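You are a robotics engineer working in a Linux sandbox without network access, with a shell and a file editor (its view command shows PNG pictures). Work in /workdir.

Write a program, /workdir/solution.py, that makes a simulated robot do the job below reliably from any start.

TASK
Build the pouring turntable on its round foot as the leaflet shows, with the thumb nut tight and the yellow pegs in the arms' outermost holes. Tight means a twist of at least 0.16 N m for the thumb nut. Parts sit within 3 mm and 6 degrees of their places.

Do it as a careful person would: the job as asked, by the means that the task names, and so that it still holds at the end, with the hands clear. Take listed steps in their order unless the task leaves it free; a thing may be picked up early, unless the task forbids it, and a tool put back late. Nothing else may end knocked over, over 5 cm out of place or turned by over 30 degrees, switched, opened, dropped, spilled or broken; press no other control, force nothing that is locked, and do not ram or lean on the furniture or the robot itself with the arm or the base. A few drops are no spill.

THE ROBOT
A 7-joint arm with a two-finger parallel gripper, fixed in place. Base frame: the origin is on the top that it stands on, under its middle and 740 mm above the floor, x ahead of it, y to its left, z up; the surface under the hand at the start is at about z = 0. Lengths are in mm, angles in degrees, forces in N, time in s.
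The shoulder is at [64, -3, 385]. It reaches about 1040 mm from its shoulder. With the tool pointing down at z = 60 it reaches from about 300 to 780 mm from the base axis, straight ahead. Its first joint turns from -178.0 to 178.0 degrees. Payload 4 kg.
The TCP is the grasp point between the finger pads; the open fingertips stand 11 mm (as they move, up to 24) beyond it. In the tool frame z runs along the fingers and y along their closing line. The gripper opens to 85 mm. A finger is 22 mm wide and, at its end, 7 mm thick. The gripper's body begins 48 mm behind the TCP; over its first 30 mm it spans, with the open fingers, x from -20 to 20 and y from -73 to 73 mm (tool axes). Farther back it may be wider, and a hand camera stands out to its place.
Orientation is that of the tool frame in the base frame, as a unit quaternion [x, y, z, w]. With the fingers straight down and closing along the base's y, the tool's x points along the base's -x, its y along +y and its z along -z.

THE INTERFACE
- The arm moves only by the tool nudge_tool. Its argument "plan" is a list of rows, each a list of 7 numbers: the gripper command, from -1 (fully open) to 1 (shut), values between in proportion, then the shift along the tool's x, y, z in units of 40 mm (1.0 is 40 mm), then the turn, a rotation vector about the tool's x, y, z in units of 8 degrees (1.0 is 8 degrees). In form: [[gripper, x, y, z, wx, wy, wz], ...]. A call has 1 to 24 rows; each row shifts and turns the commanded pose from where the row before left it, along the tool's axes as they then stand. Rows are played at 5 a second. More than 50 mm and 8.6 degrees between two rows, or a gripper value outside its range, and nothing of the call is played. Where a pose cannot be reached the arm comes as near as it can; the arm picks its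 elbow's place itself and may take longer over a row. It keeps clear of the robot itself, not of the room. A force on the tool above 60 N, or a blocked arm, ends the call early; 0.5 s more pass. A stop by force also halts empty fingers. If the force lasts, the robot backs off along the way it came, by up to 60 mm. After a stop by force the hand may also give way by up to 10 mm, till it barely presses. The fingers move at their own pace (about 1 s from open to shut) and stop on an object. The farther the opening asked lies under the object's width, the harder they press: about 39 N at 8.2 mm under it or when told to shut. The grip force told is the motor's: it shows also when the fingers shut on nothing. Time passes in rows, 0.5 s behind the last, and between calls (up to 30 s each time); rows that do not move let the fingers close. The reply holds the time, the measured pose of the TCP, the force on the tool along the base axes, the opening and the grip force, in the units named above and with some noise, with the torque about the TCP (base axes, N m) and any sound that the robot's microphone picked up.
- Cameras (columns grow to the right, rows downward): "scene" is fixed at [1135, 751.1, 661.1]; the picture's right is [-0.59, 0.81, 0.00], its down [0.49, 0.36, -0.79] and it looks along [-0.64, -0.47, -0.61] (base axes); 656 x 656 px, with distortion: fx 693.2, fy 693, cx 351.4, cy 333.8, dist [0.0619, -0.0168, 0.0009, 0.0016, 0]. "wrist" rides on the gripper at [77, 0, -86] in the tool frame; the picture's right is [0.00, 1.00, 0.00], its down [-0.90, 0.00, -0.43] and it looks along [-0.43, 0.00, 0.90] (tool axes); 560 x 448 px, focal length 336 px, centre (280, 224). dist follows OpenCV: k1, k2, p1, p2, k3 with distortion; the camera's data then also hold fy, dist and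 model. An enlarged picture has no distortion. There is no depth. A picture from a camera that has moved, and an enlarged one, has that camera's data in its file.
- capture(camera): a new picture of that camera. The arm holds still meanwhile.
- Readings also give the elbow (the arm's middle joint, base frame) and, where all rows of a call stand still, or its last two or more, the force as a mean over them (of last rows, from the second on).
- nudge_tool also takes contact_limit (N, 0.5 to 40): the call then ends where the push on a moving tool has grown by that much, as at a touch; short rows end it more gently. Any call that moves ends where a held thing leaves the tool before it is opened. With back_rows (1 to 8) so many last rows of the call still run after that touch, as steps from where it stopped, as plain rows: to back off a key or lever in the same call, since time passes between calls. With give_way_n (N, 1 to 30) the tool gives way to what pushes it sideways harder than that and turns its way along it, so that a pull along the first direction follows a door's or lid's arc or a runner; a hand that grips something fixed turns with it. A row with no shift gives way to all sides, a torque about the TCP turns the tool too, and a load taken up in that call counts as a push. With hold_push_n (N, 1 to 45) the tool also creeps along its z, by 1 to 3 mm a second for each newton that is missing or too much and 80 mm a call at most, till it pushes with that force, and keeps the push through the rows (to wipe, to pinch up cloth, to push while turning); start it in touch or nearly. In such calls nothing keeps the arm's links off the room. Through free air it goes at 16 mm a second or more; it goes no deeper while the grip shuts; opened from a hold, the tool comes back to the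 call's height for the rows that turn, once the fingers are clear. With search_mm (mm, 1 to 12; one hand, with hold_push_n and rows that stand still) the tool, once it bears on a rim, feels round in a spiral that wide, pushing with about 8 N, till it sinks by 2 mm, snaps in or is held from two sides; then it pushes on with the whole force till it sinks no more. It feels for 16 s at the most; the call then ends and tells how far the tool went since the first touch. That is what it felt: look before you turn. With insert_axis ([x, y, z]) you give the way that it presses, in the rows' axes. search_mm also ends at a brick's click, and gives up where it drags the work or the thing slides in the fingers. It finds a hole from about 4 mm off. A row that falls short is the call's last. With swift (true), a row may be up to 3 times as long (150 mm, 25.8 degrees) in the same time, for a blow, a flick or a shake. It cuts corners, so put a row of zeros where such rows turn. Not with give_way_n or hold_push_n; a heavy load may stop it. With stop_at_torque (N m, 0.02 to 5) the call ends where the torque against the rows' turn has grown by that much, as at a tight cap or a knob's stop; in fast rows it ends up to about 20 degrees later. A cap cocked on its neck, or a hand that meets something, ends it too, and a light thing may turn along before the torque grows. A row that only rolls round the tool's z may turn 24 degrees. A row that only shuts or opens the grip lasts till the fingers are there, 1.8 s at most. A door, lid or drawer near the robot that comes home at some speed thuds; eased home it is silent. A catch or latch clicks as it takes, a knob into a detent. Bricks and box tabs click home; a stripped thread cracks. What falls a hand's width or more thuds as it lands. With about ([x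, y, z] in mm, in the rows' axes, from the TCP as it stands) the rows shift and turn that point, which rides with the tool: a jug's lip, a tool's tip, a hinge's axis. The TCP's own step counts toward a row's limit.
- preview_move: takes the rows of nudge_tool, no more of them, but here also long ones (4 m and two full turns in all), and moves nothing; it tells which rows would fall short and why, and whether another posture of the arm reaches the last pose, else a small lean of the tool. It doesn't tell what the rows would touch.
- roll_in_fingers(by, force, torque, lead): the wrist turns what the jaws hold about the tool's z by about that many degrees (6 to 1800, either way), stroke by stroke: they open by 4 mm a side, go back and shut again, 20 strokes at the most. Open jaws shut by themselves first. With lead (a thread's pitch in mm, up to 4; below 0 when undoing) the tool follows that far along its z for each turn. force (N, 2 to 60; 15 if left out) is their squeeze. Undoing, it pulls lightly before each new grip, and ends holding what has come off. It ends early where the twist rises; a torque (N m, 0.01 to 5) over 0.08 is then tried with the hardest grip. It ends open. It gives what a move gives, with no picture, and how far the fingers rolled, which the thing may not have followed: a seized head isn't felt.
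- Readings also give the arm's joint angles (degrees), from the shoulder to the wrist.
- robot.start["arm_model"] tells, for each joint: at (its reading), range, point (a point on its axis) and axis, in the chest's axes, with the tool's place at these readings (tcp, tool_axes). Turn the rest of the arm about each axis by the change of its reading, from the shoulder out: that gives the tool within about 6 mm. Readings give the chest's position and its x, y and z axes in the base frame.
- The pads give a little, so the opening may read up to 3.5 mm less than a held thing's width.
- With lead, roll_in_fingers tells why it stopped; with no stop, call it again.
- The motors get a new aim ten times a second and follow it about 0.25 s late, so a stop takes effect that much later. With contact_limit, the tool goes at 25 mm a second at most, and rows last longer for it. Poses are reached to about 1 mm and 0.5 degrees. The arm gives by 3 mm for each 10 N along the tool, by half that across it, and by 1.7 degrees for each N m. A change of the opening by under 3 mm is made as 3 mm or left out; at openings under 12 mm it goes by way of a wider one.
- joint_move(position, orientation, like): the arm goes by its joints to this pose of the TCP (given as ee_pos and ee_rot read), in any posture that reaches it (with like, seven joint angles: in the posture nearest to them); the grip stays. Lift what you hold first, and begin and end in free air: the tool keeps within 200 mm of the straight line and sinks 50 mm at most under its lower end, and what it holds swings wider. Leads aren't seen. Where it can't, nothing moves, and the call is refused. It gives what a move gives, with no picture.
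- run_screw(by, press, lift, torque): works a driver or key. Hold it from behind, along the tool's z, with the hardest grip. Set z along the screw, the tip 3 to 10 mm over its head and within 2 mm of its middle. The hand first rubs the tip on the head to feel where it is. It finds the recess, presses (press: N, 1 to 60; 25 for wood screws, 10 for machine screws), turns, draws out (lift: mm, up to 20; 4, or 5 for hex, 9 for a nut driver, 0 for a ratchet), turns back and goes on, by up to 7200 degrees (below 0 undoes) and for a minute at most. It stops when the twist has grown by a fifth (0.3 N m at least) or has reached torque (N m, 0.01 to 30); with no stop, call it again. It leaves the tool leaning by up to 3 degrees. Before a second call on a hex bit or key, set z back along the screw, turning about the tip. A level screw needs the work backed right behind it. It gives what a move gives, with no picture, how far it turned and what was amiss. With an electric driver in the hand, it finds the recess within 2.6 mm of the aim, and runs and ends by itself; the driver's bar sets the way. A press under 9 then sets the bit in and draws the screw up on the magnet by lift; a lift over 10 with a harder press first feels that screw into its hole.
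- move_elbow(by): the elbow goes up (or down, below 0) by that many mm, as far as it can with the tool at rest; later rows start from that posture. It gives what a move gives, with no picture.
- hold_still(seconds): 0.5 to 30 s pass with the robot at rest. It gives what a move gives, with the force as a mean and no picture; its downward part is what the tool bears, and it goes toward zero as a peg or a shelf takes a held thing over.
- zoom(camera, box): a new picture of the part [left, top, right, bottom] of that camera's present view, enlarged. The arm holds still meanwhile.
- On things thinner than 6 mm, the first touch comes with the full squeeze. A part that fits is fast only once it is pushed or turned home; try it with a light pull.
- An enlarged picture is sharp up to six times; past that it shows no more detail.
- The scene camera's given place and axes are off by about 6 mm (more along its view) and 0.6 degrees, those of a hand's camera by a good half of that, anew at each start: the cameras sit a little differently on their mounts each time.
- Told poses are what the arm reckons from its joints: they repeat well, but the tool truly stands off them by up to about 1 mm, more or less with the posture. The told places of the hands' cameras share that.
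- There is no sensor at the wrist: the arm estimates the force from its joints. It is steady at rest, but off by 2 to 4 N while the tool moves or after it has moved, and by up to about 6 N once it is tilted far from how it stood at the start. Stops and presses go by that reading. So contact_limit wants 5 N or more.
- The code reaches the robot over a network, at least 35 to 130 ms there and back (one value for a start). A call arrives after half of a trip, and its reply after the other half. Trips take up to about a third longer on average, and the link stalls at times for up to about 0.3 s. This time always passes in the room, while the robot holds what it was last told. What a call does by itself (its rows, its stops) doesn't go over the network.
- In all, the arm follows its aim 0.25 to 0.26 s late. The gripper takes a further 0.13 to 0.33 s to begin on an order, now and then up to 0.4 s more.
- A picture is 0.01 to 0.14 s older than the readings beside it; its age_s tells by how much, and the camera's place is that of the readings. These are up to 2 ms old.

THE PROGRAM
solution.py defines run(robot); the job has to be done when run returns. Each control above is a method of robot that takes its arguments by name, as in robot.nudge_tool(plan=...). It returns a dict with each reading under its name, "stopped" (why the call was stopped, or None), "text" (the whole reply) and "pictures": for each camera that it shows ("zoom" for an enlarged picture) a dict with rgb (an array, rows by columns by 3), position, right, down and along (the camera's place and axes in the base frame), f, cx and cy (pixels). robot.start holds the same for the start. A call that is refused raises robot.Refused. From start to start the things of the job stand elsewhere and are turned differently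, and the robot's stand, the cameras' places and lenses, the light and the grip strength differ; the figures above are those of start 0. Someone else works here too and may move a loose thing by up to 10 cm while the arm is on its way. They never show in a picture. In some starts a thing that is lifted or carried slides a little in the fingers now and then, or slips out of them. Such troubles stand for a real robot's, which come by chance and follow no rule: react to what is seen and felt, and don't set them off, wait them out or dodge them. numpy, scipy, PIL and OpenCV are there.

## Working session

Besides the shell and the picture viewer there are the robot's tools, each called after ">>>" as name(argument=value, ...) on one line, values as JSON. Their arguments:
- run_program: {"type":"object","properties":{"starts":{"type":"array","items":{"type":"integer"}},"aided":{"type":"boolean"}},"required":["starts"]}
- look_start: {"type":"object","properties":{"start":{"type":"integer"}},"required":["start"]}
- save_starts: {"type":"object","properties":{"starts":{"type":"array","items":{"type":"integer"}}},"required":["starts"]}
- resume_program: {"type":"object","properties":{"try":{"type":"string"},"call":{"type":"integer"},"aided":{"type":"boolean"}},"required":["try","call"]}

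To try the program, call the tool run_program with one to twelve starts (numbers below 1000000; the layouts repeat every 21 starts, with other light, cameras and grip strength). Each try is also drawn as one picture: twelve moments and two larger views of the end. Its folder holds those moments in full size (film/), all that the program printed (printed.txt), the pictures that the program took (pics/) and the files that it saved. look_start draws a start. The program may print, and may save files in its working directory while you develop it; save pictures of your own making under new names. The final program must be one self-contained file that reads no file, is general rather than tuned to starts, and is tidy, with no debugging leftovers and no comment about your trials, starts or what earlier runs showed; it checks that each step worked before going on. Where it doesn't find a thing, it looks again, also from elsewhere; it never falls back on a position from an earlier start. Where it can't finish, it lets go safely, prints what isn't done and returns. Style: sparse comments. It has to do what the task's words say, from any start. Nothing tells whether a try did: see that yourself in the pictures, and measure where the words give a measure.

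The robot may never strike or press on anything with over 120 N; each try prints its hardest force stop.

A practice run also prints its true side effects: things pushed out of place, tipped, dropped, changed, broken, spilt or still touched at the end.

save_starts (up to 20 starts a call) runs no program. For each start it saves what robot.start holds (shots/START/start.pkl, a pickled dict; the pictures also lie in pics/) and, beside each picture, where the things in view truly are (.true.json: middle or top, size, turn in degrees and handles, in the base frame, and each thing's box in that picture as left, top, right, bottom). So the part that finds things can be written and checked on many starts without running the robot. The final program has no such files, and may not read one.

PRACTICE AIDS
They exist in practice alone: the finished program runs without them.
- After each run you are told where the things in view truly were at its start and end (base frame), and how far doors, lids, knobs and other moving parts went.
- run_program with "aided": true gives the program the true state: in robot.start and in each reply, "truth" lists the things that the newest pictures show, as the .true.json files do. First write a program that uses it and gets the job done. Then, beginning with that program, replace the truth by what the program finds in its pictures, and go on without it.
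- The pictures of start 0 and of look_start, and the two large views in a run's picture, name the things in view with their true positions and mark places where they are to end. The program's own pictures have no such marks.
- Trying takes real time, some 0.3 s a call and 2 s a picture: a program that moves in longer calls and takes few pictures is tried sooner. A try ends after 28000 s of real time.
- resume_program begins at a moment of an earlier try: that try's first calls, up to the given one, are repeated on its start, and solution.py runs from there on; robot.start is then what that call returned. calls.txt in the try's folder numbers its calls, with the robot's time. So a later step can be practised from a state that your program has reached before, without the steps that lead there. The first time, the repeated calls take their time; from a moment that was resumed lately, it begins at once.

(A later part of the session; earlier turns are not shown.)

```bash
cd /workdir; cut -c1-260 runs/018_start3/log.txt
```

```text
  >> t 278.6 [479.0, 216.8, 172.2] yaw -3 F [1.2, -0.8, -0.3] w 40.0 j [46, 40, 29, 100, -26, 46, -6] 
* ==== install thumb nut state_7.pkl t 278.6
  >> t 282.4 [559.8, 320.1, 324.8] yaw 90 F [0.9, -0.8, -0.8] w 85.2 j [36, 42, 8, 58, -5, 79, 60] 
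  [v1 t=282.4 real=315 off=[-0.65  0.48 -0.09] noise=0.085 light=179]
  >> t 285.5 [229.5, 339.3, 324.6] yaw 90 F [1.1, -2.1, 0.3] w 85.2 j [67, 14, 5, 105, -1, 59, 28] 
  [v2 t=285.5 real=319 off=[-0.8   0.63  0.06] noise=0.087 light=172]
    scan v1 thumb nut: [359. 194.  23.]@0=0.36 [602. -32.  23.]@0=0.31
    scan v2 thumb nut: [447. 191.  23.]@0=0.34 [418. 267.  23.]@0=0.28
    scan v1 thumb nut: [477. 209.  78.]@0=0.27 [442. 259.  78.]@0=0.16
    scan v2 thumb nut: [416. 224.  78.]@0=0.24 [492. 210.  78.]@0=0.17
    scan v1 thumb nut: [402. 237. 101.]@0=0.85 [483. 223. 101.]@0=0.30
    scan v2 thumb nut: [400. 238. 101.]@0=0.71 [381. 298. 101.]@0=0.23
  >> t 288.6 [401.4, 236.8, 159.2] yaw 35 F [0.9, -1.9, -1.0] w 60.5 j [46, 35, 17, 112, -16, 34, 16] 
  [v3 t=288.6 real=323 off=[-0.91  0.81 -0.13] noise=0.059 light=158]
    scan v3 thumb nut: [401. 237. 101.]@0=0.45
    fit v3 thumb nut: [399.55 236.64  97.63] yaw 0.0 tilt 0.0 score 0.71 [0.6  0.82]
    fit v3 thumb nut: [400.39 237.1   99.56] yaw -0.0 tilt 1.7 score 0.61 [0.47 0.75]
  [v4 t=288.6 real=324 off=[-0.92  0.7  -0.23] noise=0.060 light=152]
    scan v4 upturned nut: [400. 237. 101.]@0=0.74
    fit v4 upturned nut: [399.56 236.72 100.67] yaw 0.0 tilt 0.0 score 0.91 [1.   0.88 0.84]
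    fit v4 upturned nut: [399.69 236.8  100.98] yaw 0.0 tilt 0.0 score 0.91 [1.   0.9  0.82]
  >> t 290.7 [399.7, 236.8, 142.8] yaw 35 F [1.5, -1.2, 1.0] w 40.5 j [45, 37, 16, 112, -17, 33, 16] 
  [v5 t=290.7 real=326 off=[-0.7   0.36  0.24] noise=0.068 light=131]
    scan v5 upturned nut: [400. 237. 101.]@0=0.69
    fit v5 upturned nut: [399.39 236.86 100.27] yaw 0.0 tilt 0.0 score 0.93 [1.   0.96 0.83]
    fit v5 upturned nut: [399.7  237.03 100.97] yaw 0.0 tilt 0.0 score 0.92 [1.   0.93 0.84]
  >> t 291.8 [399.6, 236.7, 142.8] yaw 35 F [1.0, -0.1, 0.2] w 40.5 j [45, 37, 15, 112, -17, 32, 17] 
  >> t 293.3 [399.7, 237.1, 119.8] yaw 35 F [1.1, -0.9, 0.3] w 40.5 j [44, 40, 13, 113, -18, 28, 18] 
  >> t 294.5 [399.4, 237.5, 112.6] yaw 35 F [-0.5, -1.4, 0.3] w 40.5 j [44, 41, 13, 113, -19, 27, 18] 
  >> t 295.8 [399.2, 237.5, 112.5] yaw 35 F [-0.6, -1.3, 0.3] w 29.2 j [44, 41, 13, 113, -19, 27, 18] 
* picked upturned nut 29.2 [-0.5   0.47 -0.19] lean 0.0 bend 26.4 part [399.7 237.  101. ]
  >> t 297.2 [399.3, 237.4, 142.9] yaw 35 F [0.8, -1.0, 0.2] w 29.2 j [45, 37, 15, 112, -17, 32, 16] 
  >> t 300.6 [260.2, 388.6, 49.1] yaw -7 F [-0.3, -1.7, -0.1] w 29.2 j [75, 51, 19, 109, -37, 25, -36] 
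  >> t 302.7 [260.5, 387.9, 34.7] yaw -7 F [0.2, -0.3, -0.3] w 29.2 j [74, 53, 17, 109, -37, 23, -35] !! ["stopped in row 8: the force on the tool changed by as much as was asked; the commanded pose now lies on the row's line, as far along as the tool got"]
* set down thumb nut [0.31 0.05 0.21] [260.6 387.9  23.2]
  >> t 304.0 [260.4, 387.9, 34.7] yaw -7 F [0.1, -0.2, -0.9] w 42.0 j [74, 53, 17, 109, -37, 23, -35] 
  >> t 305.6 [259.8, 387.8, 90.0] yaw -7 F [0.8, -1.5, -0.4] w 42.0 j [78, 46, 23, 109, -33, 30, -39] 
  >> t 311.7 [214.7, 393.4, 55.6] yaw -7 F [0.4, -1.5, -1.1] w 42.0 j [107, 67, 6, 103, 59, 53, -166] 
  >> t 313.7 [242.6, 390.2, 36.3] yaw -7 F [-1.3, -0.8, -1.0] w 42.0 j [105, 70, 9, 104, 62, 49, -169] 
  >> t 314.9 [246.8, 389.9, 32.8] yaw -7 F [0.1, -0.6, 0.0] w 42.0 j [105, 71, 9, 103, 63, 48, -169] 
  >> t 316.4 [246.7, 389.9, 32.8] yaw -7 F [0.2, -0.7, 0.2] w 28.8 j [105, 71, 9, 103, 63, 48, -169] 
  >> t 321.6 [278.1, 385.8, 52.8] yaw -7 F [0.1, 1.2, 1.1] w 28.8 j [22, 70, -36, 85, 9, 54, -58] 
  >> t 323.7 [279.1, 385.9, 36.8] yaw -7 F [1.1, -0.2, 5.5] w 28.8 j [22, 72, -35, 84, 9, 53, -57] 
* set down thumb nut [ 0.25  0.35 -1.39] [260.8 388.2  21.8]
  >> t 325.5 [279.0, 385.9, 36.8] yaw -7 F [1.0, 0.5, 1.6] w 42.0 j [22, 72, -35, 84, 9, 53, -57] 
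  >> t 327.1 [310.7, 381.5, 80.3] yaw -7 F [-1.0, 1.2, -0.4] w 42.0 j [20, 68, -36, 80, 8, 60, -56] 
  >> t 331.9 [210.1, 394.9, 57.4] yaw -7 F [0.7, -1.1, -0.8] w 42.0 j [108, 67, 7, 103, 58, 52, -165] 
  >> t 333.9 [237.8, 390.3, 36.9] yaw -7 F [0.3, -1.1, -0.9] w 42.0 j [106, 70, 10, 104, 61, 48, -168] 
  >> t 335.0 [242.4, 390.8, 33.5] yaw -8 F [0.5, -2.5, -0.4] w 42.0 j [106, 71, 10, 103, 61, 48, -168] 
  >> t 336.9 [242.4, 390.7, 33.5] yaw -8 F [-0.1, -2.7, 0.4] w 30.0 j [106, 71, 10, 103, 61, 48, -168] 
  >> t 342.1 [270.4, 386.7, 51.9] yaw -7 F [-0.5, 1.5, 0.8] w 30.0 j [22, 70, -36, 86, 9, 52, -58] 
  >> t 344.1 [269.5, 386.9, 37.2] yaw -7 F [0.2, -0.3, 1.2] w 30.0 j [23, 71, -35, 86, 9, 51, -58] !! ["stopped in row 8: the force on the tool changed by as much as was asked; the commanded pose now lies on the row's line, as far along as the tool got"]
* set down thumb nut [-0.48  0.21  0.84] [260.2 388.1  24. ]
  >> t 345.3 [269.5, 386.8, 37.2] yaw -7 F [0.3, -0.3, 0.8] w 42.0 j [23, 71, -35, 86, 9, 51, -58] 
  >> t 346.9 [301.3, 382.8, 82.4] yaw -7 F [0.0, 1.1, 0.5] w 42.0 j [21, 67, -36, 82, 8, 59, -57] 
  >> t 352.0 [260.1, 387.8, 94.7] yaw 63 F [0.7, -1.2, -0.7] w 60.0 j [38, 51, -36, 107, 49, 38, -43] 
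  [v6 t=352.0 real=393 off=[-0.98  0.64 -0.09] noise=0.054 light=174]
    scan v6 thumb nut: [259. 388.  23.]@0=0.78
    fit v6 thumb nut: [259.44 387.67  22.76] yaw 0.0 tilt 0.0 score 0.91 [1.   0.83]
    fit v6 thumb nut: [259.48 387.76  22.98] yaw 0.0 tilt 0.0 score 0.92 [1.   0.84]
  [v7 t=352.0 real=394 off=[-0.98  0.63 -0.09] noise=0.053 light=190]
    scan v7 upturned nut: [267. 393.  23.]@0=0.01
    scan v7 upturned nut: [265. 392.  23.]@0=0.01
    scan v7 upturned nut: [262. 391.  14.]@0=0.01
    scan v7 upturned nut: [269. 397.  34.]@0=0.02
  >> t 354.3 [259.3, 388.4, 65.5] yaw 63 F [0.5, -0.2, -0.3] w 40.0 j [40, 54, -33, 108, 52, 34, -45] 
  [v8 t=354.3 real=396 off=[-0.59  1.   -0.45] noise=0.066 light=148]
    scan v8 thumb nut: [259. 387.  23.]@0=0.72
    fit v8 thumb nut: [259.13 387.65  23.26] yaw 0.0 tilt 0.0 score 0.91 [1.   0.81]
    fit v8 thumb nut: [259.07 387.55  23.06] yaw -0.0 tilt 0.0 score 0.90 [1.   0.79]
  >> t 355.4 [259.0, 386.9, 65.6] yaw 63 F [0.5, -0.3, -0.4] w 40.0 j [40, 54, -33, 108, 52, 33, -46] 
  >> t 356.8 [259.2, 387.0, 44.0] yaw 63 F [-0.5, -0.8, -1.1] w 40.0 j [42, 56, -30, 108, 54, 31, -48] 
  >> t 358.0 [259.1, 387.2, 35.8] yaw 63 F [0.2, -1.5, 0.7] w 40.0 j [42, 57, -29, 107, 55, 30, -48] 
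  >> t 359.2 [259.1, 387.6, 36.1] yaw 63 F [-0.4, -1.8, 0.7] w 30.0 j [43, 57, -29, 107, 55, 30, -48] 
* picked thumb nut 30.0 [0.03 0.05 0.32] lean 0.0 bend 19.1 part [259.1 387.5  23.1]
  >> t 360.5 [259.0, 387.5, 66.5] yaw 63 F [0.6, -0.5, -1.1] w 30.0 j [40, 54, -33, 107, 52, 34, -46] 
  >> t 364.1 [466.1, 193.0, 146.5] yaw 62 F [0.7, -1.5, 0.3] w 30.0 j [-2, 48, -44, 104, 46, 47, -3] 
  [v9 t=364.1 real=407 off=[-0.75  0.42  0.15] noise=0.076 light=138]
    scan v9 thumb nut: [466. 193. 133.]@-0=0.60
    fit v9 thumb nut: [466.23 193.43 133.56] yaw -0.4 tilt 0.5 score 0.91 [1.   0.82]
    fit v9 thumb nut: [466.23 193.44 133.56] yaw -0.4 tilt 0.5 score 0.91 [1.   0.82]
    fit v9 thumb nut: [466.23 193.44 133.56] yaw -0.4 tilt 0.5 score 0.91 [1.   0.81]
    fit v9 thumb nut: [466.23 193.44 133.56] yaw -0.4 tilt 0.5 score 0.90 [1.  0.8]
    scan v9 thumb nut: [466. 193. 134.]@-0=0.59
    fit v9 thumb nut: [466.19 193.34 133.43] yaw -0.4 tilt 0.5 score 0.92 [1.   0.85]
* held thumb nut expected [-0.03  0.   13.04] moved [ 0.32 -0.16 -0.14] [ 0. -0. -0.] 0.91
  [v10 t=364.1 real=408 off=[-0.75  0.42  0.16] noise=0.064 light=137]
    scan v10 spindle: [478. 218. 104.]@0=0.80
    fit v10 spindle: [477.65 217.7  104.  ] yaw 0.0 tilt 0.0 score 0.99 [0.97 1.   1.   0.97]
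  >> t 365.8 [477.6, 217.6, 139.8] yaw 62 F [-0.1, -1.5, -1.0] w 30.0 j [0, 50, -43, 99, 45, 48, -3] 
  >> t 367.2 [477.4, 217.3, 133.8] yaw 62 F [0.0, -2.1, -0.1] w 30.0 j [1, 51, -43, 100, 46, 47, -4] 
  >> t 368.6 [477.6, 217.3, 126.2] yaw 62 F [0.7, -0.7, 0.6] w 30.0 j [1, 52, -42, 100, 47, 46, -4] !! ["stopped in row 4: the force on the tool changed by as much as was asked; the commanded pose now lies on the row's line, as far along as the tool got"]
* down thumb nut 0 left [-0.03 -0.11  7.29] short 0
  >> t 434.9 [478.5, 216.5, 124.5] yaw -178 F [0.2, -1.2, -0.5] w 44.8 j [55, 50, 44, 102, -47, 47, -164] !! ['fingers rolled: 960.0', 'strokes: 6']
  >> t 495.1 [478.6, 216.1, 122.6] yaw -178 F [0.1, -2.5, -0.4] w 44.8 j [55, 51, 46, 102, -49, 48, -162] !! ['fingers rolled: 720.0', 'strokes: 5']
  >> t 549.4 [478.4, 216.6, 122.1] yaw -66 F [-0.4, -0.7, 0.2] w 44.5 j [38, 44, 18, 102, -23, 36, -72] !! ['fingers rolled: 476.0', 'strokes: 5', 'stopped: the twist at the wrist rose to the torque asked for']
  >> t 550.5 [478.4, 216.6, 122.1] yaw -66 F [-0.4, -0.7, 0.1] w 40.5 j [38, 44, 18, 102, -23, 36, -72] 
  >> t 552.1 [478.5, 217.3, 167.6] yaw -66 F [0.4, -1.4, -0.4] w 40.5 j [40, 39, 21, 101, -21, 42, -74] 
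  [v11 t=552.1 real=850 off=[-0.7   0.46  0.28] noise=0.069 light=139]
    scan v11 thumb nut: [479. 217. 106.]@73=0.58
    fit v11 thumb nut: [478.25 217.86 104.31] yaw 72.5 tilt 0.0 score 0.79 [1.   0.58]
* placed thumb nut [ 0.6   0.16 -1.69] 0.79 [1.   0.58]
  >> t 553.0 [477.9, 216.8, 175.1] yaw -66 F [1.3, -0.8, -0.8] w 40.5 j [40, 38, 21, 101, -20, 43, -74] 
PRINT left []
```

View /workdir/runs/018_start3/film.png

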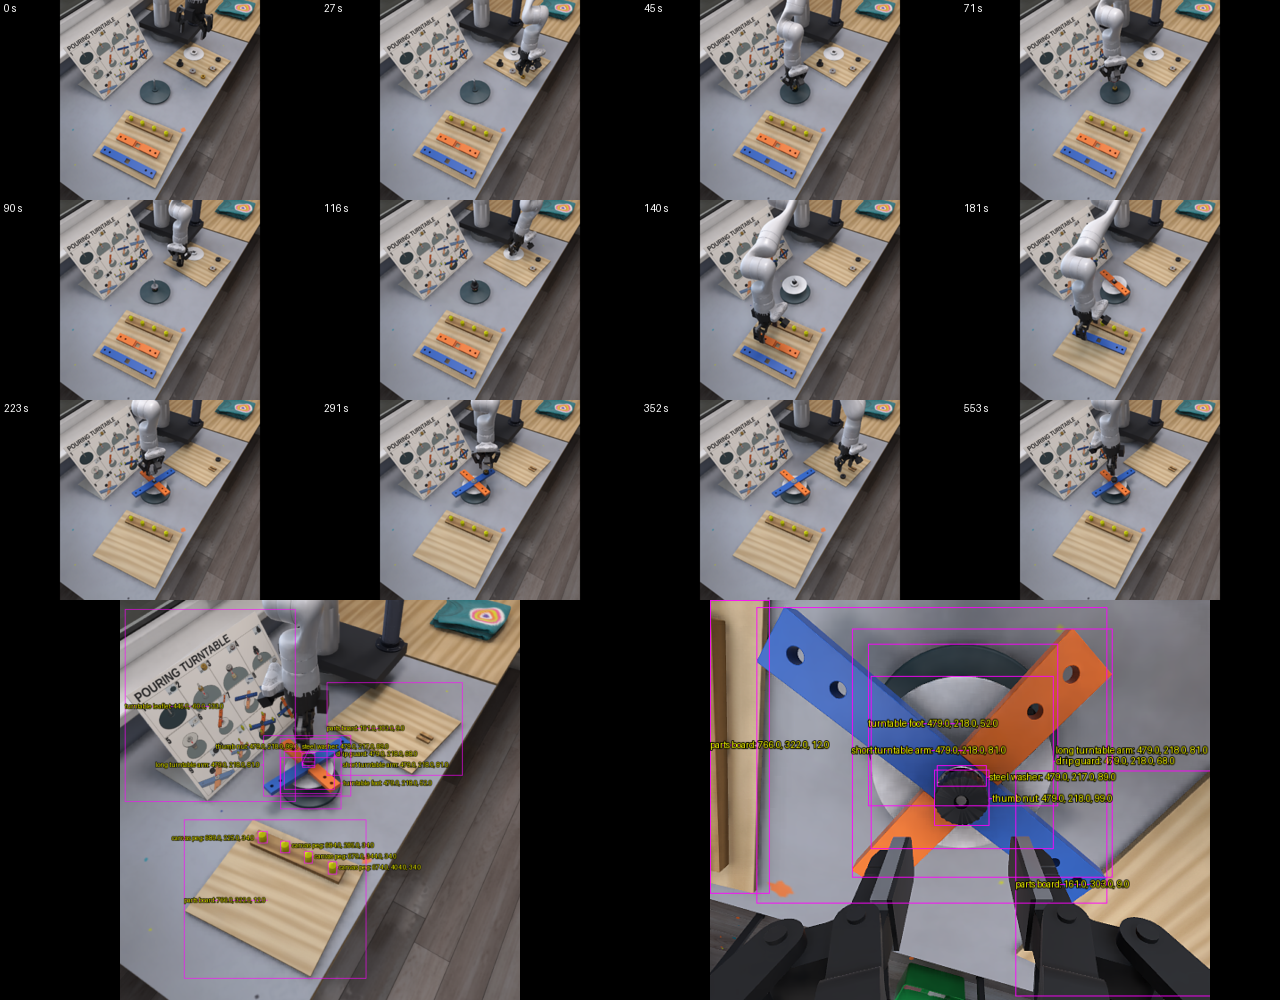

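>>> run_program(starts=[10,11,12,13,14,16])

```text
start 10: the program ran to its end; ended at 570 s after 266 calls; force stops 0; side effects: none; picture: runs/019_start10/film.png
truly, at the start (base frame, mm): turntable foot middle [469.0, 253.0, 52.0], turned 177.0 degrees; brass spacer middle [236.0, 394.0, 15.0], turned 171.0 degrees; thrust bearing middle [226.0, 325.0, 15.0], turned 171.0 degrees; turntable hub middle [212.0, 236.0, 27.0], turned -169.0 degrees; drip guard middle [84.0, 261.0, 16.0], turned -179.0 degrees; short turntable arm middle [778.0, 255.0, 15.0], turned -90.0 degrees; long turntable arm middle [858.0, 255.0, 15.0], turned -90.0 degrees; steel washer middle [151.0, 412.0, 19.0], turned 171.0 degrees; canvas peg middle [682.0, 344.0, 34.0], turned -180.0 degrees; canvas peg middle [682.0, 284.0, 34.0], turned -180.0 degrees; canvas peg middle [683.0, 224.0, 34.0], turned -180.0 degrees; canvas peg middle [683.0, 164.0, 34.0], turned -180.0 degrees; thumb nut middle [67.0, 410.0, 16.0], turned 171.0 degrees; parts board middle [137.0, 308.0, 9.0], turned 171.0 degrees
truly, at the end (base frame, mm): turntable foot middle [469.0, 253.0, 52.0], turned 177.0 degrees; drip guard middle [470.0, 254.0, 68.0], turned 167.0 degrees; short turntable arm middle [470.0, 254.0, 81.0], turned -103.0 degrees; long turntable arm middle [470.0, 254.0, 81.0], turned 167.0 degrees; steel washer middle [469.0, 253.0, 89.0], turned 151.0 degrees; canvas peg middle [579.0, 229.0, 98.0], turned 175.0 degrees; canvas peg middle [361.0, 279.0, 98.0], turned -161.0 degrees; canvas peg middle [490.0, 338.0, 98.0], turned -161.0 degrees; canvas peg middle [450.0, 170.0, 98.0], turned -178.0 degrees; thumb nut middle [469.0, 253.0, 99.0], turned 136.0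 degrees; parts board middle [768.0, 255.0, 12.0], turned -180.0 degrees; turntable leaflet middle [466.0, -65.0, 133.0], turned 172.0 degrees
The turntable is built.

start 11: the program ran to its end; ended at 615 s after 286 calls; force stops 0; side effects: none; picture: runs/019_start11/film.png
truly, at the start (base frame, mm): turntable foot middle [405.0, 224.0, 52.0], turned 176.0 degrees; brass spacer middle [227.0, 409.0, 15.0], turned 178.0 degrees; thrust bearing middle [224.0, 339.0, 15.0], turned 178.0 degrees; turntable hub middle [220.0, 249.0, 27.0], turned -162.0 degrees; drip guard middle [90.0, 260.0, 16.0], turned -172.0 degrees; short turntable arm middle [752.0, 322.0, 15.0], turned -85.0 degrees; long turntable arm middle [831.0, 328.0, 15.0], turned -85.0 degrees; steel washer middle [140.0, 418.0, 19.0], turned 178.0 degrees; canvas peg middle [650.0, 404.0, 34.0], turned -175.0 degrees; canvas peg middle [655.0, 344.0, 34.0], turned -175.0 degrees; canvas peg middle [659.0, 285.0, 34.0], turned -175.0 degrees; canvas peg middle [664.0, 225.0, 34.0], turned -175.0 degrees; thumb nut middle [57.0, 406.0, 16.0], turned 178.0 degrees; turntable leaflet middle [495.0, -26.0, 133.0], turned 175.0 degrees; parts board middle [742.0, 321.0, 12.0], turned -175.0 degrees
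truly, at the end (base frame, mm): turntable foot middle [405.0, 224.0, 52.0], turned 176.0 degrees; drip guard middle [406.0, 224.0, 68.0], turned 169.0 degrees; short turntable arm middle [406.0, 224.0, 81.0], turned -101.0 degrees; long turntable arm middle [405.0, 224.0, 81.0], turned 168.0 degrees; steel washer middle [406.0, 224.0, 89.0], turned 153.0 degrees; canvas peg middle [515.0, 201.0, 98.0], turned 174.0 degrees; canvas peg middle [296.0, 247.0, 98.0], turned -159.0 degrees; canvas peg middle [423.0, 309.0, 98.0], turned -166.0 degrees; canvas peg middle [388.0, 140.0, 98.0], turned -173.0 degrees; thumb nut middle [405.0, 224.0, 99.0], turned 144.0 degrees; turntable leaflet middle [495.0, -26.0, 133.0], turned 175.0 degrees; parts board middle [742.0, 321.0, 12.0], turned -175.0 degrees
thrust bearing: the hand did not get there (stopped in row 1: the held thing left the tool; the commanded pose is now the measured one)
The turntable is built.

start 12: the program ran to its end; ended at 564 s after 255 calls; force stops 0; side effects: none; picture: runs/019_start12/film.png
truly, at the start (base frame, mm): turntable foot middle [436.0, 264.0, 52.0], turned 149.0 degrees; brass spacer middle [242.0, 386.0, 15.0], turned 171.0 degrees; thrust bearing middle [232.0, 317.0, 15.0], turned 171.0 degrees; turntable hub middle [218.0, 228.0, 27.0], turned -169.0 degrees; drip guard middle [91.0, 252.0, 16.0], turned -179.0 degrees; short turntable arm middle [746.0, 307.0, 15.0], turned -95.0 degrees; long turntable arm middle [825.0, 300.0, 15.0], turned -95.0 degrees; steel washer middle [157.0, 404.0, 19.0], turned 171.0 degrees; canvas peg middle [658.0, 404.0, 34.0], turned 175.0 degrees; canvas peg middle [653.0, 344.0, 34.0], turned 175.0 degrees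; canvas peg middle [649.0, 284.0, 34.0], turned 175.0 degrees; canvas peg middle [644.0, 224.0, 34.0], turned 175.0 degrees; thumb nut middle [73.0, 401.0, 16.0], turned 171.0 degrees; turntable leaflet middle [435.0, -65.0, 133.0], turned -174.0 degrees
truly, at the end (base frame, mm): turntable foot middle [436.0, 264.0, 52.0], turned 149.0 degrees; drip guard middle [436.0, 264.0, 68.0], turned 169.0 degrees; short turntable arm middle [436.0, 264.0, 81.0], turned -101.0 degrees; long turntable arm middle [436.0, 264.0, 81.0], turned 169.0 degrees; steel washer middle [436.0, 264.0, 89.0], turned 155.0 degrees; canvas peg middle [546.0, 242.0, 98.0], turned 168.0 degrees; canvas peg middle [327.0, 287.0, 98.0], turned -167.0 degrees; canvas peg middle [453.0, 349.0, 98.0], turned -168.0 degrees; canvas peg middle [420.0, 180.0, 98.0], turned -178.0 degrees; thumb nut middle [436.0, 264.0, 99.0], turned 150.0 degrees; parts board middle [736.0, 307.0, 12.0], turned 175.0 degrees; turntable leaflet middle [435.0, -65.0, 133.0], turned -174.0 degrees
The turntable is built.

start 13: the program ran to its end; ended at 568 s after 262 calls; force stops 0; side effects: none; picture: runs/019_start13/film.png
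truly, at the start (base frame, mm): turntable foot middle [462.0, 256.0, 52.0], turned 151.0 degrees; brass spacer middle [242.0, 399.0, 15.0], turned 171.0 degrees; thrust bearing middle [231.0, 330.0, 15.0], turned 171.0 degrees; turntable hub middle [218.0, 241.0, 27.0], turned -169.0 degrees; drip guard middle [90.0, 265.0, 16.0], turned -179.0 degrees; short turntable arm middle [782.0, 252.0, 15.0], turned -85.0 degrees; long turntable arm middle [861.0, 258.0, 15.0], turned -85.0 degrees; steel washer middle [156.0, 417.0, 19.0], turned 171.0 degrees; canvas peg middle [680.0, 334.0, 34.0], turned -175.0 degrees; canvas peg middle [684.0, 274.0, 34.0], turned -175.0 degrees; canvas peg middle [689.0, 215.0, 34.0], turned -175.0 degrees; canvas peg middle [694.0, 155.0, 34.0], turned -175.0 degrees; thumb nut middle [72.0, 415.0, 16.0], turned 171.0 degrees; turntable leaflet middle [445.0, -62.0, 133.0], turned -178.0 degrees
truly, at the end (base frame, mm): turntable foot middle [477.0, 206.0, 52.0], turned 154.0 degrees; drip guard middle [477.0, 206.0, 68.0], turned 160.0 degrees; short turntable arm middle [477.0, 206.0, 81.0], turned -110.0 degrees; long turntable arm middle [477.0, 206.0, 81.0], turned 160.0 degrees; steel washer middle [478.0, 206.0, 89.0], turned 144.0 degrees; canvas peg middle [582.0, 167.0, 98.0], turned 173.0 degrees; canvas peg middle [372.0, 245.0, 98.0], turned -162.0 degrees; canvas peg middle [448.0, 125.0, 98.0], turned -175.0 degrees; canvas peg middle [507.0, 288.0, 98.0], turned -156.0 degrees; thumb nut middle [477.0, 206.0, 99.0], turned 142.0 degrees; turntable leaflet middle [445.0, -62.0, 133.0], turned -178.0 degrees; parts board middle [771.0, 251.0, 12.0], turned -176.0 degrees
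brass spacer: the spindle is not where it was
The turntable is built.

start 14: the program ran to its end; ended at 565 s after 262 calls; force stops 0; side effects: none; picture: runs/019_start14/film.png
truly, at the start (base frame, mm): turntable foot middle [413.0, 251.0, 52.0], turned -161.0 degrees; brass spacer middle [238.0, 416.0, 15.0], turned -180.0 degrees; thrust bearing middle [238.0, 346.0, 15.0], turned -180.0 degrees; turntable hub middle [238.0, 256.0, 27.0], turned -160.0 degrees; drip guard middle [108.0, 261.0, 16.0], turned -170.0 degrees; short turntable arm middle [759.0, 255.0, 15.0], turned -94.0 degrees; long turntable arm middle [839.0, 249.0, 15.0], turned -94.0 degrees; steel washer middle [151.0, 421.0, 19.0], turned -180.0 degrees; canvas peg middle [671.0, 351.0, 34.0], turned 176.0 degrees; canvas peg middle [667.0, 291.0, 34.0], turned 176.0 degrees; canvas peg middle [663.0, 231.0, 34.0], turned 176.0 degrees; canvas peg middle [659.0, 171.0, 34.0], turned 176.0 degrees; thumb nut middle [68.0, 406.0, 16.0], turned -180.0 degrees; turntable leaflet middle [408.0, -50.0, 133.0], turned -178.0 degrees; parts board middle [153.0, 316.0, 9.0], turned -180.0 degrees; parts board middle [749.0, 256.0, 12.0], turned 176.0 degrees
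truly, at the end (base frame, mm): turntable foot middle [413.0, 251.0, 52.0], turned -162.0 degrees; drip guard middle [413.0, 251.0, 68.0], turned 169.0 degrees; short turntable arm middle [413.0, 252.0, 81.0], turned -101.0 degrees; long turntable arm middle [413.0, 252.0, 81.0], turned 169.0 degrees; steel washer middle [413.0, 251.0, 89.0], turned 154.0 degrees; canvas peg middle [523.0, 230.0, 98.0], turned 172.0 degrees; canvas peg middle [304.0, 273.0, 98.0], turned -161.0 degrees; canvas peg middle [431.0, 337.0, 98.0], turned -163.0 degrees; canvas peg middle [397.0, 167.0, 98.0], turned -176.0 degrees; thumb nut middle [413.0, 251.0, 99.0], turned 153.0 degrees; parts board middle [749.0, 256.0, 12.0], turned 176.0 degrees; turntable leaflet middle [408.0, -50.0, 133.0], turned -178.0 degrees; parts board middle [154.0, 316.0, 9.0], turned -180.0 degrees
The turntable is built.

start 16: the program ran to its end; ended at 624 s after 294 calls; force stops 0; side effects: none; picture: runs/019_start16/film.png
truly, at the start (base frame, mm): turntable foot middle [447.0, 201.0, 52.0], turned 159.0 degrees; brass spacer middle [246.0, 377.0, 15.0], turned 166.0 degrees; thrust bearing middle [230.0, 309.0, 15.0], turned 166.0 degrees; turntable hub middle [208.0, 222.0, 27.0], turned -174.0 degrees; drip guard middle [83.0, 257.0, 16.0], turned 176.0 degrees; short turntable arm middle [752.0, 269.0, 15.0], turned -82.0 degrees; long turntable arm middle [831.0, 280.0, 15.0], turned -82.0 degrees; steel washer middle [163.0, 403.0, 19.0], turned 166.0 degrees; canvas peg middle [646.0, 346.0, 34.0], turned -172.0 degrees; canvas peg middle [654.0, 286.0, 34.0], turned -172.0 degrees; canvas peg middle [662.0, 227.0, 34.0], turned -172.0 degrees; canvas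 peg middle [670.0, 167.0, 34.0], turned -172.0 degrees; thumb nut middle [78.0, 408.0, 16.0], turned 166.0 degrees; turntable leaflet middle [455.0, -40.0, 133.0], turned -175.0 degrees; parts board middle [742.0, 268.0, 12.0], turned -172.0 degrees
truly, at the end (base frame, mm): turntable foot middle [447.0, 201.0, 52.0], turned 159.0 degrees; drip guard middle [447.0, 201.0, 68.0], turned 163.0 degrees; short turntable arm middle [447.0, 202.0, 81.0], turned -107.0 degrees; long turntable arm middle [447.0, 201.0, 81.0], turned -17.0 degrees; steel washer middle [447.0, 201.0, 89.0], turned 148.0 degrees; canvas peg middle [555.0, 169.0, 98.0], turned 176.0 degrees; canvas peg middle [340.0, 234.0, 98.0], turned -159.0 degrees; canvas peg middle [472.0, 284.0, 98.0], turned -158.0 degrees; canvas peg middle [422.0, 119.0, 98.0], turned -170.0 degrees; thumb nut middle [447.0, 201.0, 99.0], turned 104.0 degrees; turntable leaflet middle [455.0, -40.0, 133.0], turned -175.0 degrees; parts board middle [742.0, 268.0, 12.0], turned -172.0 degrees
hub: the hub is not where it was seen
long arm: the hand did not get there (stopped in row 4: the held thing left the tool; the commanded pose is now the measured one)
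The turntable is built.
```

```bash
cd /workdir; for s in 10 11 12 13 14 16; do echo "== $s"; grep -E '^\* (down|placed|calib)|PRINT|rolled' runs/019_start$s/log.txt | sed -E 's/.*(fingers rolled.*)/\1/' | cut -c1-110 | awk '/down/{printf "%s | ", $0; next}{print}' | sed -E 's/\* //g; s/short [0-9.]+//g; s/ +/ /g' | cut -c1-330; done
```

```text
== 10
calibration [ 0.33 3.04 8.4 0.05 -0.08 -0.04 469.06 253.77 104.01] [-0.1 -0.1 1.2 -0.4 -0.1 0. 
down brass spacer 0 left [-0.01 -0.33 4.86] | placed brass spacer [-0.03 -0.24 0.57] 0.81 [0.69 0.82 0.94]
down thrust bearing 0 left [ 0.15 0.09 48.77] | down thrust bearing 1 left [-0.08 0.26 -0.03] | placed thrust bearing [ 0.16 0.39 -0.22] 0.74 [0.64 0.72 0.86]
down hub 0 left [ 0.17 -0.14 -0.45] | placed hub [ 0.3 -0.05 -0.67] 0.87 [0.62 0.78 1. 0.96 1. ]
down drip guard 0 left [0.33 0.35 0.19] | placed drip guard [ 0.49 -0.12 -0.58] 0.56 [0.62 0.04 1. ]
down short arm 0 left [-0.13 0.37 0.45] | placed short arm [-0.01 0.54 -1.16] 0.74 [0.56 0.93 1. 0.08 0.69 0.93 nan 1. ]
down long arm 0 left [0.08 0.07 4.88] | down long arm 0 left [-0.02 -0.13 -0.22] | placed long arm [ 0.29 0.69 -1.17] 0.67 [0.98 0.7 0.17 0.82 nan nan nan]
down steel washer 0 left [-0.54 -0.26 3.89] | placed steel washer [-0.27 -0.15 -0.09] 0.85 [0.81 0.98 0.75]
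down thumb nut 0 left [-0.3 0.43 9.72] | down thumb nut 1 left [-0.36 -0.26 6.72] | fingers rolled: 950.0', 'strokes: 6']
fingers rolled: 720.0', 'strokes: 5']
fingers rolled: 450.0', 'strokes: 5', 'stopped: the twist at the wrist rose to the torque asked for']
placed thumb nut [-0.08 0.17 0.72] 0.87 [1. 0.73]
down peg 0 left [ 0.51 -0.59 2.77] | down peg 1 left [ 0.21 -0.69 -0.83] | placed peg [ 1.29 -0.9 -0.96] 0.98 [0.92 1. 1. 1. ]
down peg 0 left [-0.34 0.32 -1.63] | placed peg [-1.05 -0.77 0.35] 0.99 [1. 1. 0.97 1. ]
down peg 0 left [-0.08 0.23 -2.73] | placed peg [ 0.86 -1.93 -0.13] 0.98 [0.93 1. 0.97 1. ]
down peg 0 left [ 0.25 0.11 -2.16] | placed peg [0.66 0.12 0.07] 0.99 [0.96 1. 1. 1. ]
PRINT The turntable is built.
== 11
calibration [ 2.62 4.13 7.05 0.28 0.31 0.11 405.42 223.76 104. ] [ 0.2 -0.3 0.6 0. 0.4 -0. 
down brass spacer 0 left [-0.16 0.23 7.3 ] | placed brass spacer [-0.24 -0.14 0.27] 0.77 [0.64 0.72 0.94]
PRINT thrust bearing: the hand did not get there (stopped in row 1: the held thing left the tool; the commande
down thrust bearing 0 left [ 0.29 0.12 46.4 ] | down thrust bearing 1 left [-0.09 -0.37 -0.1 ] | placed thrust bearing [0.21 0.02 1.28] 0.78 [0.62 0.86 0.86]
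down hub 0 left [-0.54 0.26 -0.18] | placed hub [-0.3 0.06 -0.43] 0.91 [0.88 0.91 0.86 0.95 0.97]
down drip guard 0 left [-0.32 0.44 0.16] | placed drip guard [-0.27 -0.03 -0.45] 0.52 [0.56 0. 1. ]
down short arm 0 left [0.14 0.07 1.8 ] | placed short arm [-0.07 0.48 -1.26] 0.81 [0.6 0.8 0.99 0.37 1. 0.9 nan 1. ]
down long arm 0 left [-0.34 -0.33 5.68] | down long arm 0 left [0.26 0.77 5.38] | down long arm 1 left [-0.04 0.57 5.48] | down long arm 1 left [0.36 0.27 5.48] | down long arm 2 left [-0.17 1.14 5.58] | down long arm 2 left [-0.07 0.54 5.38] | down long arm 3 left [-0.01 0.22 5.18] | down long arm 3 left [-0.21 0.12 -0.22] | pl
down steel washer 0 left [-0.04 0.1 3.81] | placed steel washer [ 0.22 -0.27 -0.25] 0.89 [0.86 0.98 0.83]
down thumb nut 0 left [0.19 0.14 9.58] | down thumb nut 1 left [-0.42 -0.3 6.88] | fingers rolled: 960.0', 'strokes: 6']
fingers rolled: 720.0', 'strokes: 5']
fingers rolled: 450.0', 'strokes: 5', 'stopped: the twist at the wrist rose to the torque asked for']
placed thumb nut [0.08 0.28 0.1 ] 0.82 [0.97 0.67]
down peg 0 left [-0.04 0.14 -1.96] | placed peg [-0.05 0.85 -0.12] 0.98 [0.93 1. 1. 1. ]
down peg 0 left [ 0.62 0.15 -1.87] | placed peg [-0.37 -0.68 0.07] 0.98 [0.99 1. 0.95 1. ]
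down peg 0 left [-0.3 -0.14 -2.09] | placed peg [ 0.5 -0.61 0.06] 0.97 [0.89 1. 0.97 1. ]
down peg 0 left [-0.41 0.07 -2.34] | placed peg [-0.84 -0.72 0.18] 0.97 [0.99 1. 0.9 1. ]
PRINT The turntable is built.
== 12
calibration [ 0.01 2.25 -2.79 0.06 -0.21 -0.1 435.95 263.89 103.97] [-0.1 -0.1 0.1 -0.4 0.5 -0.2 
down brass spacer 0 left [-0.26 0.12 6.89] | placed brass spacer [ 0.2 -0.2 0.22] 0.77 [0.57 0.83 0.92]
down thrust bearing 0 left [ 0.28 0.09 46.76] | down thrust bearing 1 left [0.14 0.08 0.16] | placed thrust bearing [-0.03 0.28 -0.18] 0.81 [0.62 0.91 0.89]
down hub 0 left [-0.05 0. -0.28] | placed hub [-0.11 -0.07 -0.6 ] 0.88 [0.86 0.79 0.79 0.95 1. ]
down drip guard 0 left [-0.05 -0.2 0.71] | placed drip guard [-0.19 -0.13 0.27] 0.55 [0.62 0.07 0.96]
down short arm 0 left [-0.3 0.59 -0. ] | placed short arm [-0.2 0.36 -0.91] 0.78 [0.78 1. 1. 0.07 0.6 0.97 nan 1. ]
down long arm 0 left [ 0.27 -0.2 0.55] | placed long arm [-0. 0.69 -0.66] 0.75 [1. 0.91 0.07 1. nan nan nan]
down steel washer 0 left [ 0.05 -0.26 4.6 ] | placed steel washer [ 0.11 -0.1 0.01] 0.88 [0.79 0.97 0.88]
down thumb nut 0 left [-0.21 -0.49 7.18] | fingers rolled: 960.0', 'strokes: 6']
fingers rolled: 720.0', 'strokes: 5']
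fingers rolled: 450.0', 'strokes: 5', 'stopped: the twist at the wrist rose to the torque asked for']
placed thumb nut [ 0.07 0.01 -0.56] 0.84 [1. 0.67]
down peg 0 left [ 0.44 -0.27 -2.62] | placed peg [ 0.31 0.44 -0.35] 0.98 [0.97 1. 0.97 0.97]
down peg 0 left [ 0.64 -0.24 -1.93] | placed peg [ 0.65 -1.21 -0.39] 0.88 [0.97 0.94 0.93 0.69]
down peg 0 left [ 0.33 0.3 -1.32] | placed peg [ 1.18 0.56 -0.08] 0.99 [0.99 1. 0.97 1. ]
down peg 0 left [ 0.24 0.25 -2.5 ] | placed peg [ 0.04 -1.1 0.12] 0.99 [0.99 1. 0.97 1. ]
PRINT The turntable is built.
== 13
PRINT brass spacer: the spindle is not where it was
calibration [ -0.24 -2.88 2.38 0.07 0.27 0.14 477.04 205.54 104.03] [ 0.2 -0. 0.2 0.7 -0.3 -0.2 
down brass spacer 0 left [0.05 0.35 8.39] | placed brass spacer [ 0.13 0.03 -0.34] 0.74 [0.64 0.63 0.96]
down thrust bearing 0 left [ 0.3 -0.48 0.45] | placed thrust bearing [-0.05 -0.07 1.6 ] 0.85 [0.71 0.92 0.9 ]
down hub 0 left [ 0.2 -0.12 -0.39] | placed hub [-0.37 -0.01 -0.67] 0.91 [0.83 0.9 0.9 0.97 0.94]
down drip guard 0 left [ 0.12 -0.13 0.57] | placed drip guard [-0.15 0.08 0.99] 0.53 [0.43 0.5 0.67]
down short arm 0 left [0.66 0.03 0.35] | placed short arm [-0.21 0.15 -0.69] 0.77 [0.78 0.92 1. 0.02 0.76 0.93 nan 1. ]
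down long arm 0 left [0.31 0.59 0.16] | placed long arm [-0.31 0.53 0.21] 0.82 [1. 0.99 0.28 1. nan nan nan]
down steel washer 0 left [-0.99 0.01 4.28] | placed steel washer [-0.13 -0.1 -0.13] 0.88 [0.88 0.96 0.82]
down thumb nut 0 left [ 0.14 -0.13 7.59] | fingers rolled: 960.0', 'strokes: 6']
fingers rolled: 720.0', 'strokes: 5']
fingers rolled: 450.0', 'strokes: 5', 'stopped: the twist at the wrist rose to the torque asked for']
placed thumb nut [-0.22 0.08 -0.02] 0.88 [1. 0.76]
down peg 0 left [ 0.1 0.02 -2.08] | placed peg [-0.71 1.09 -0.86] 0.99 [0.95 1. 1. 1. ]
down peg 0 left [-0.22 0.12 -2.21] | placed peg [ 0.57 -0.45 0.13] 0.94 [0.95 1. 0.82 1. ]
down peg 0 left [-0.03 0.41 -1.85] | placed peg [ 0.68 1.37 -0.63] 0.97 [0.95 1. 0.95 1. ]
down peg 0 left [ 0.39 -0.37 -2.06] | placed peg [-0.56 -1.42 0.03] 1.0 [0.99 1. 1. 1. ]
PRINT The turntable is built.
== 14
calibration [ 0.32 2.45 -0.81 0.02 -0.05 -0.01 412.66 251.42 103.99] [-0. -0. 0.2 -0.3 0.9 -0.6 
down brass spacer 0 left [ 0.02 -0.16 8.96] | placed brass spacer [-0.35 -0.38 0.49] 0.85 [0.74 0.84 0.98]
down thrust bearing 0 left [-0.33 0.21 0.11] | placed thrust bearing [-0.49 -0.1 0.19] 0.86 [0.69 0.96 0.93]
down hub 0 left [ 0.13 -0.29 -0.77] | placed hub [ 0.21 -0.26 -0.78] 0.96 [0.93 0.89 1. 0.99 1. ]
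down drip guard 0 left [-0.38 0.45 10.33] | down drip guard 0 left [-0.38 -0.35 0.53] | placed drip guard [-0.19 0.06 1.15] 0.53 [0.53 0.34 0.72]
down short arm 0 left [ 0.08 -0.3 0.06] | placed short arm [-0.37 -0.13 -0.3 ] 0.77 [0.83 1. 1. 0.27 0.35 0.93 nan 1. ]
down long arm 0 left [ 0.24 0.25 11.01] | down long arm 0 left [0.04 0.15 5.91] | down long arm 1 left [0.24 0.35 5.61] | down long arm 1 left [ 0.34 0.15 -0.29] | placed long arm [ 0.16 0.31 -1.03] 0.8 [0.97 1. 0.23 1. nan nan nan]
down steel washer 0 left [0.01 0.08 4.42] | placed steel washer [-0.1 -0.43 -0.05] 0.91 [0.88 0.99 0.87]
down thumb nut 0 left [ 0.32 -0.14 9.83] | down thumb nut 1 left [ 0.23 -0.21 7.13] | fingers rolled: 960.0', 'strokes: 6']
fingers rolled: 710.0', 'strokes: 5']
fingers rolled: 476.0', 'strokes: 5', 'stopped: the twist at the wrist rose to the torque asked for']
placed thumb nut [-0.18 0.17 -0.22] 0.86 [1. 0.72]
down peg 0 left [-0.28 0.05 -1.27] | placed peg [ 0.17 1.34 -0.93] 0.99 [0.97 1. 1. 1. ]
down peg 0 left [ 0.27 -0.32 -1.42] | placed peg [ 0.99 0.43 -0.67] 0.99 [0.99 1. 0.97 1. ]
down peg 0 left [ 0.2 -0.36 -2.51] | placed peg [ 0.86 0.92 -0.52] 0.98 [0.99 1. 0.95 1. ]
down peg 0 left [-0.63 0.25 -1.48] | placed peg [-0.17 0.77 -0.35] 0.99 [0.97 1. 0.97 1. ]
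PRINT The turntable is built.
== 16
calibration [ 0.96 -1.17 -1.71 -0.08 -0.02 -0.03 446.72 201.24 104.01] [-0. 0. 0.7 0.8 -0.3 -0.4 
down brass spacer 0 left [-0.18 0.26 6.9 ] | placed brass spacer [-0.1 -0.05 -0.19] 0.83 [0.69 0.85 0.94]
down thrust bearing 0 left [-0.05 0.26 48.39] | down thrust bearing 1 left [ 0.11 -0.03 46.69] | down thrust bearing 2 left [-0.68 -0.34 -0.11] | placed thrust bearing [ 0.34 -0.09 -0.04] 0.81 [0.69 0.87 0.88]
PRINT hub: the hub is not where it was seen
down hub 0 left [-0.03 -0.21 -0.64] | placed hub [ 0.17 -0.36 -0.58] 0.92 [0.76 0.89 0.99 0.95 1. ]
down drip guard 0 left [ 0.05 0.38 -0.1 ] | placed drip guard [ 0.41 -0.09 -0.56] 0.58 [0.75 0. 1. ]
down short arm 0 left [-0.1 -0.11 -0.16] | placed short arm [ 0.16 0.17 -1.5 ] 0.81 [0.73 0.89 1. 0.13 1. 0.95 nan 1. ]
PRINT long arm: the hand did not get there (stopped in row 4: the held thing left the tool; the commanded pose
down long arm 0 left [-0.27 0.33 0.12] | placed long arm [-0.08 0.78 -0.9 ] 0.78 [0.99 0.92 0.22 1. nan nan nan]
down steel washer 0 left [-0.13 0.21 3.54] | placed steel washer [ 0.17 -0.13 -0.43] 0.92 [0.81 0.99 0.95]
down thumb nut 0 left [0.21 0.19 9.8 ] | down thumb nut 1 left [ 0.54 0.02 10.1 ] | down thumb nut 2 left [-0.17 -0.37 9.9 ] | down thumb nut 3 left [ 0.11 -0.38 6.6 ] | fingers rolled: 930.0', 'strokes: 6']
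fingers rolled: 720.0', 'strokes: 5']
fingers rolled: 477.0', 'strokes: 5', 'stopped: the twist at the wrist rose to the torque asked for']
placed thumb nut [-0.01 0.21 -0.18] 0.89 [1. 0.78]
down peg 0 left [-0.02 -0.3 3.3 ] | down peg 1 left [ 0.28 -0.2 -1.3 ] | placed peg [ 0.78 -0.1 -1.25] 0.99 [0.97 1. 0.97 1. ]
down peg 0 left [ 0.36 -0.23 -1.41] | placed peg [-1.22 -0.76 -0.26] 0.99 [0.97 1. 0.97 1. ]
down peg 0 left [ 0.12 0.23 -1.65] | placed peg [ 0.05 -1.62 -0.1 ] 0.99 [0.97 1. 0.97 1. ]
down peg 0 left [-0.05 0.3 -1.76] | placed peg [-0.03 1.17 -0.23] 0.99 [0.98 1. 1. 1. ]
PRINT The turntable is built.
```

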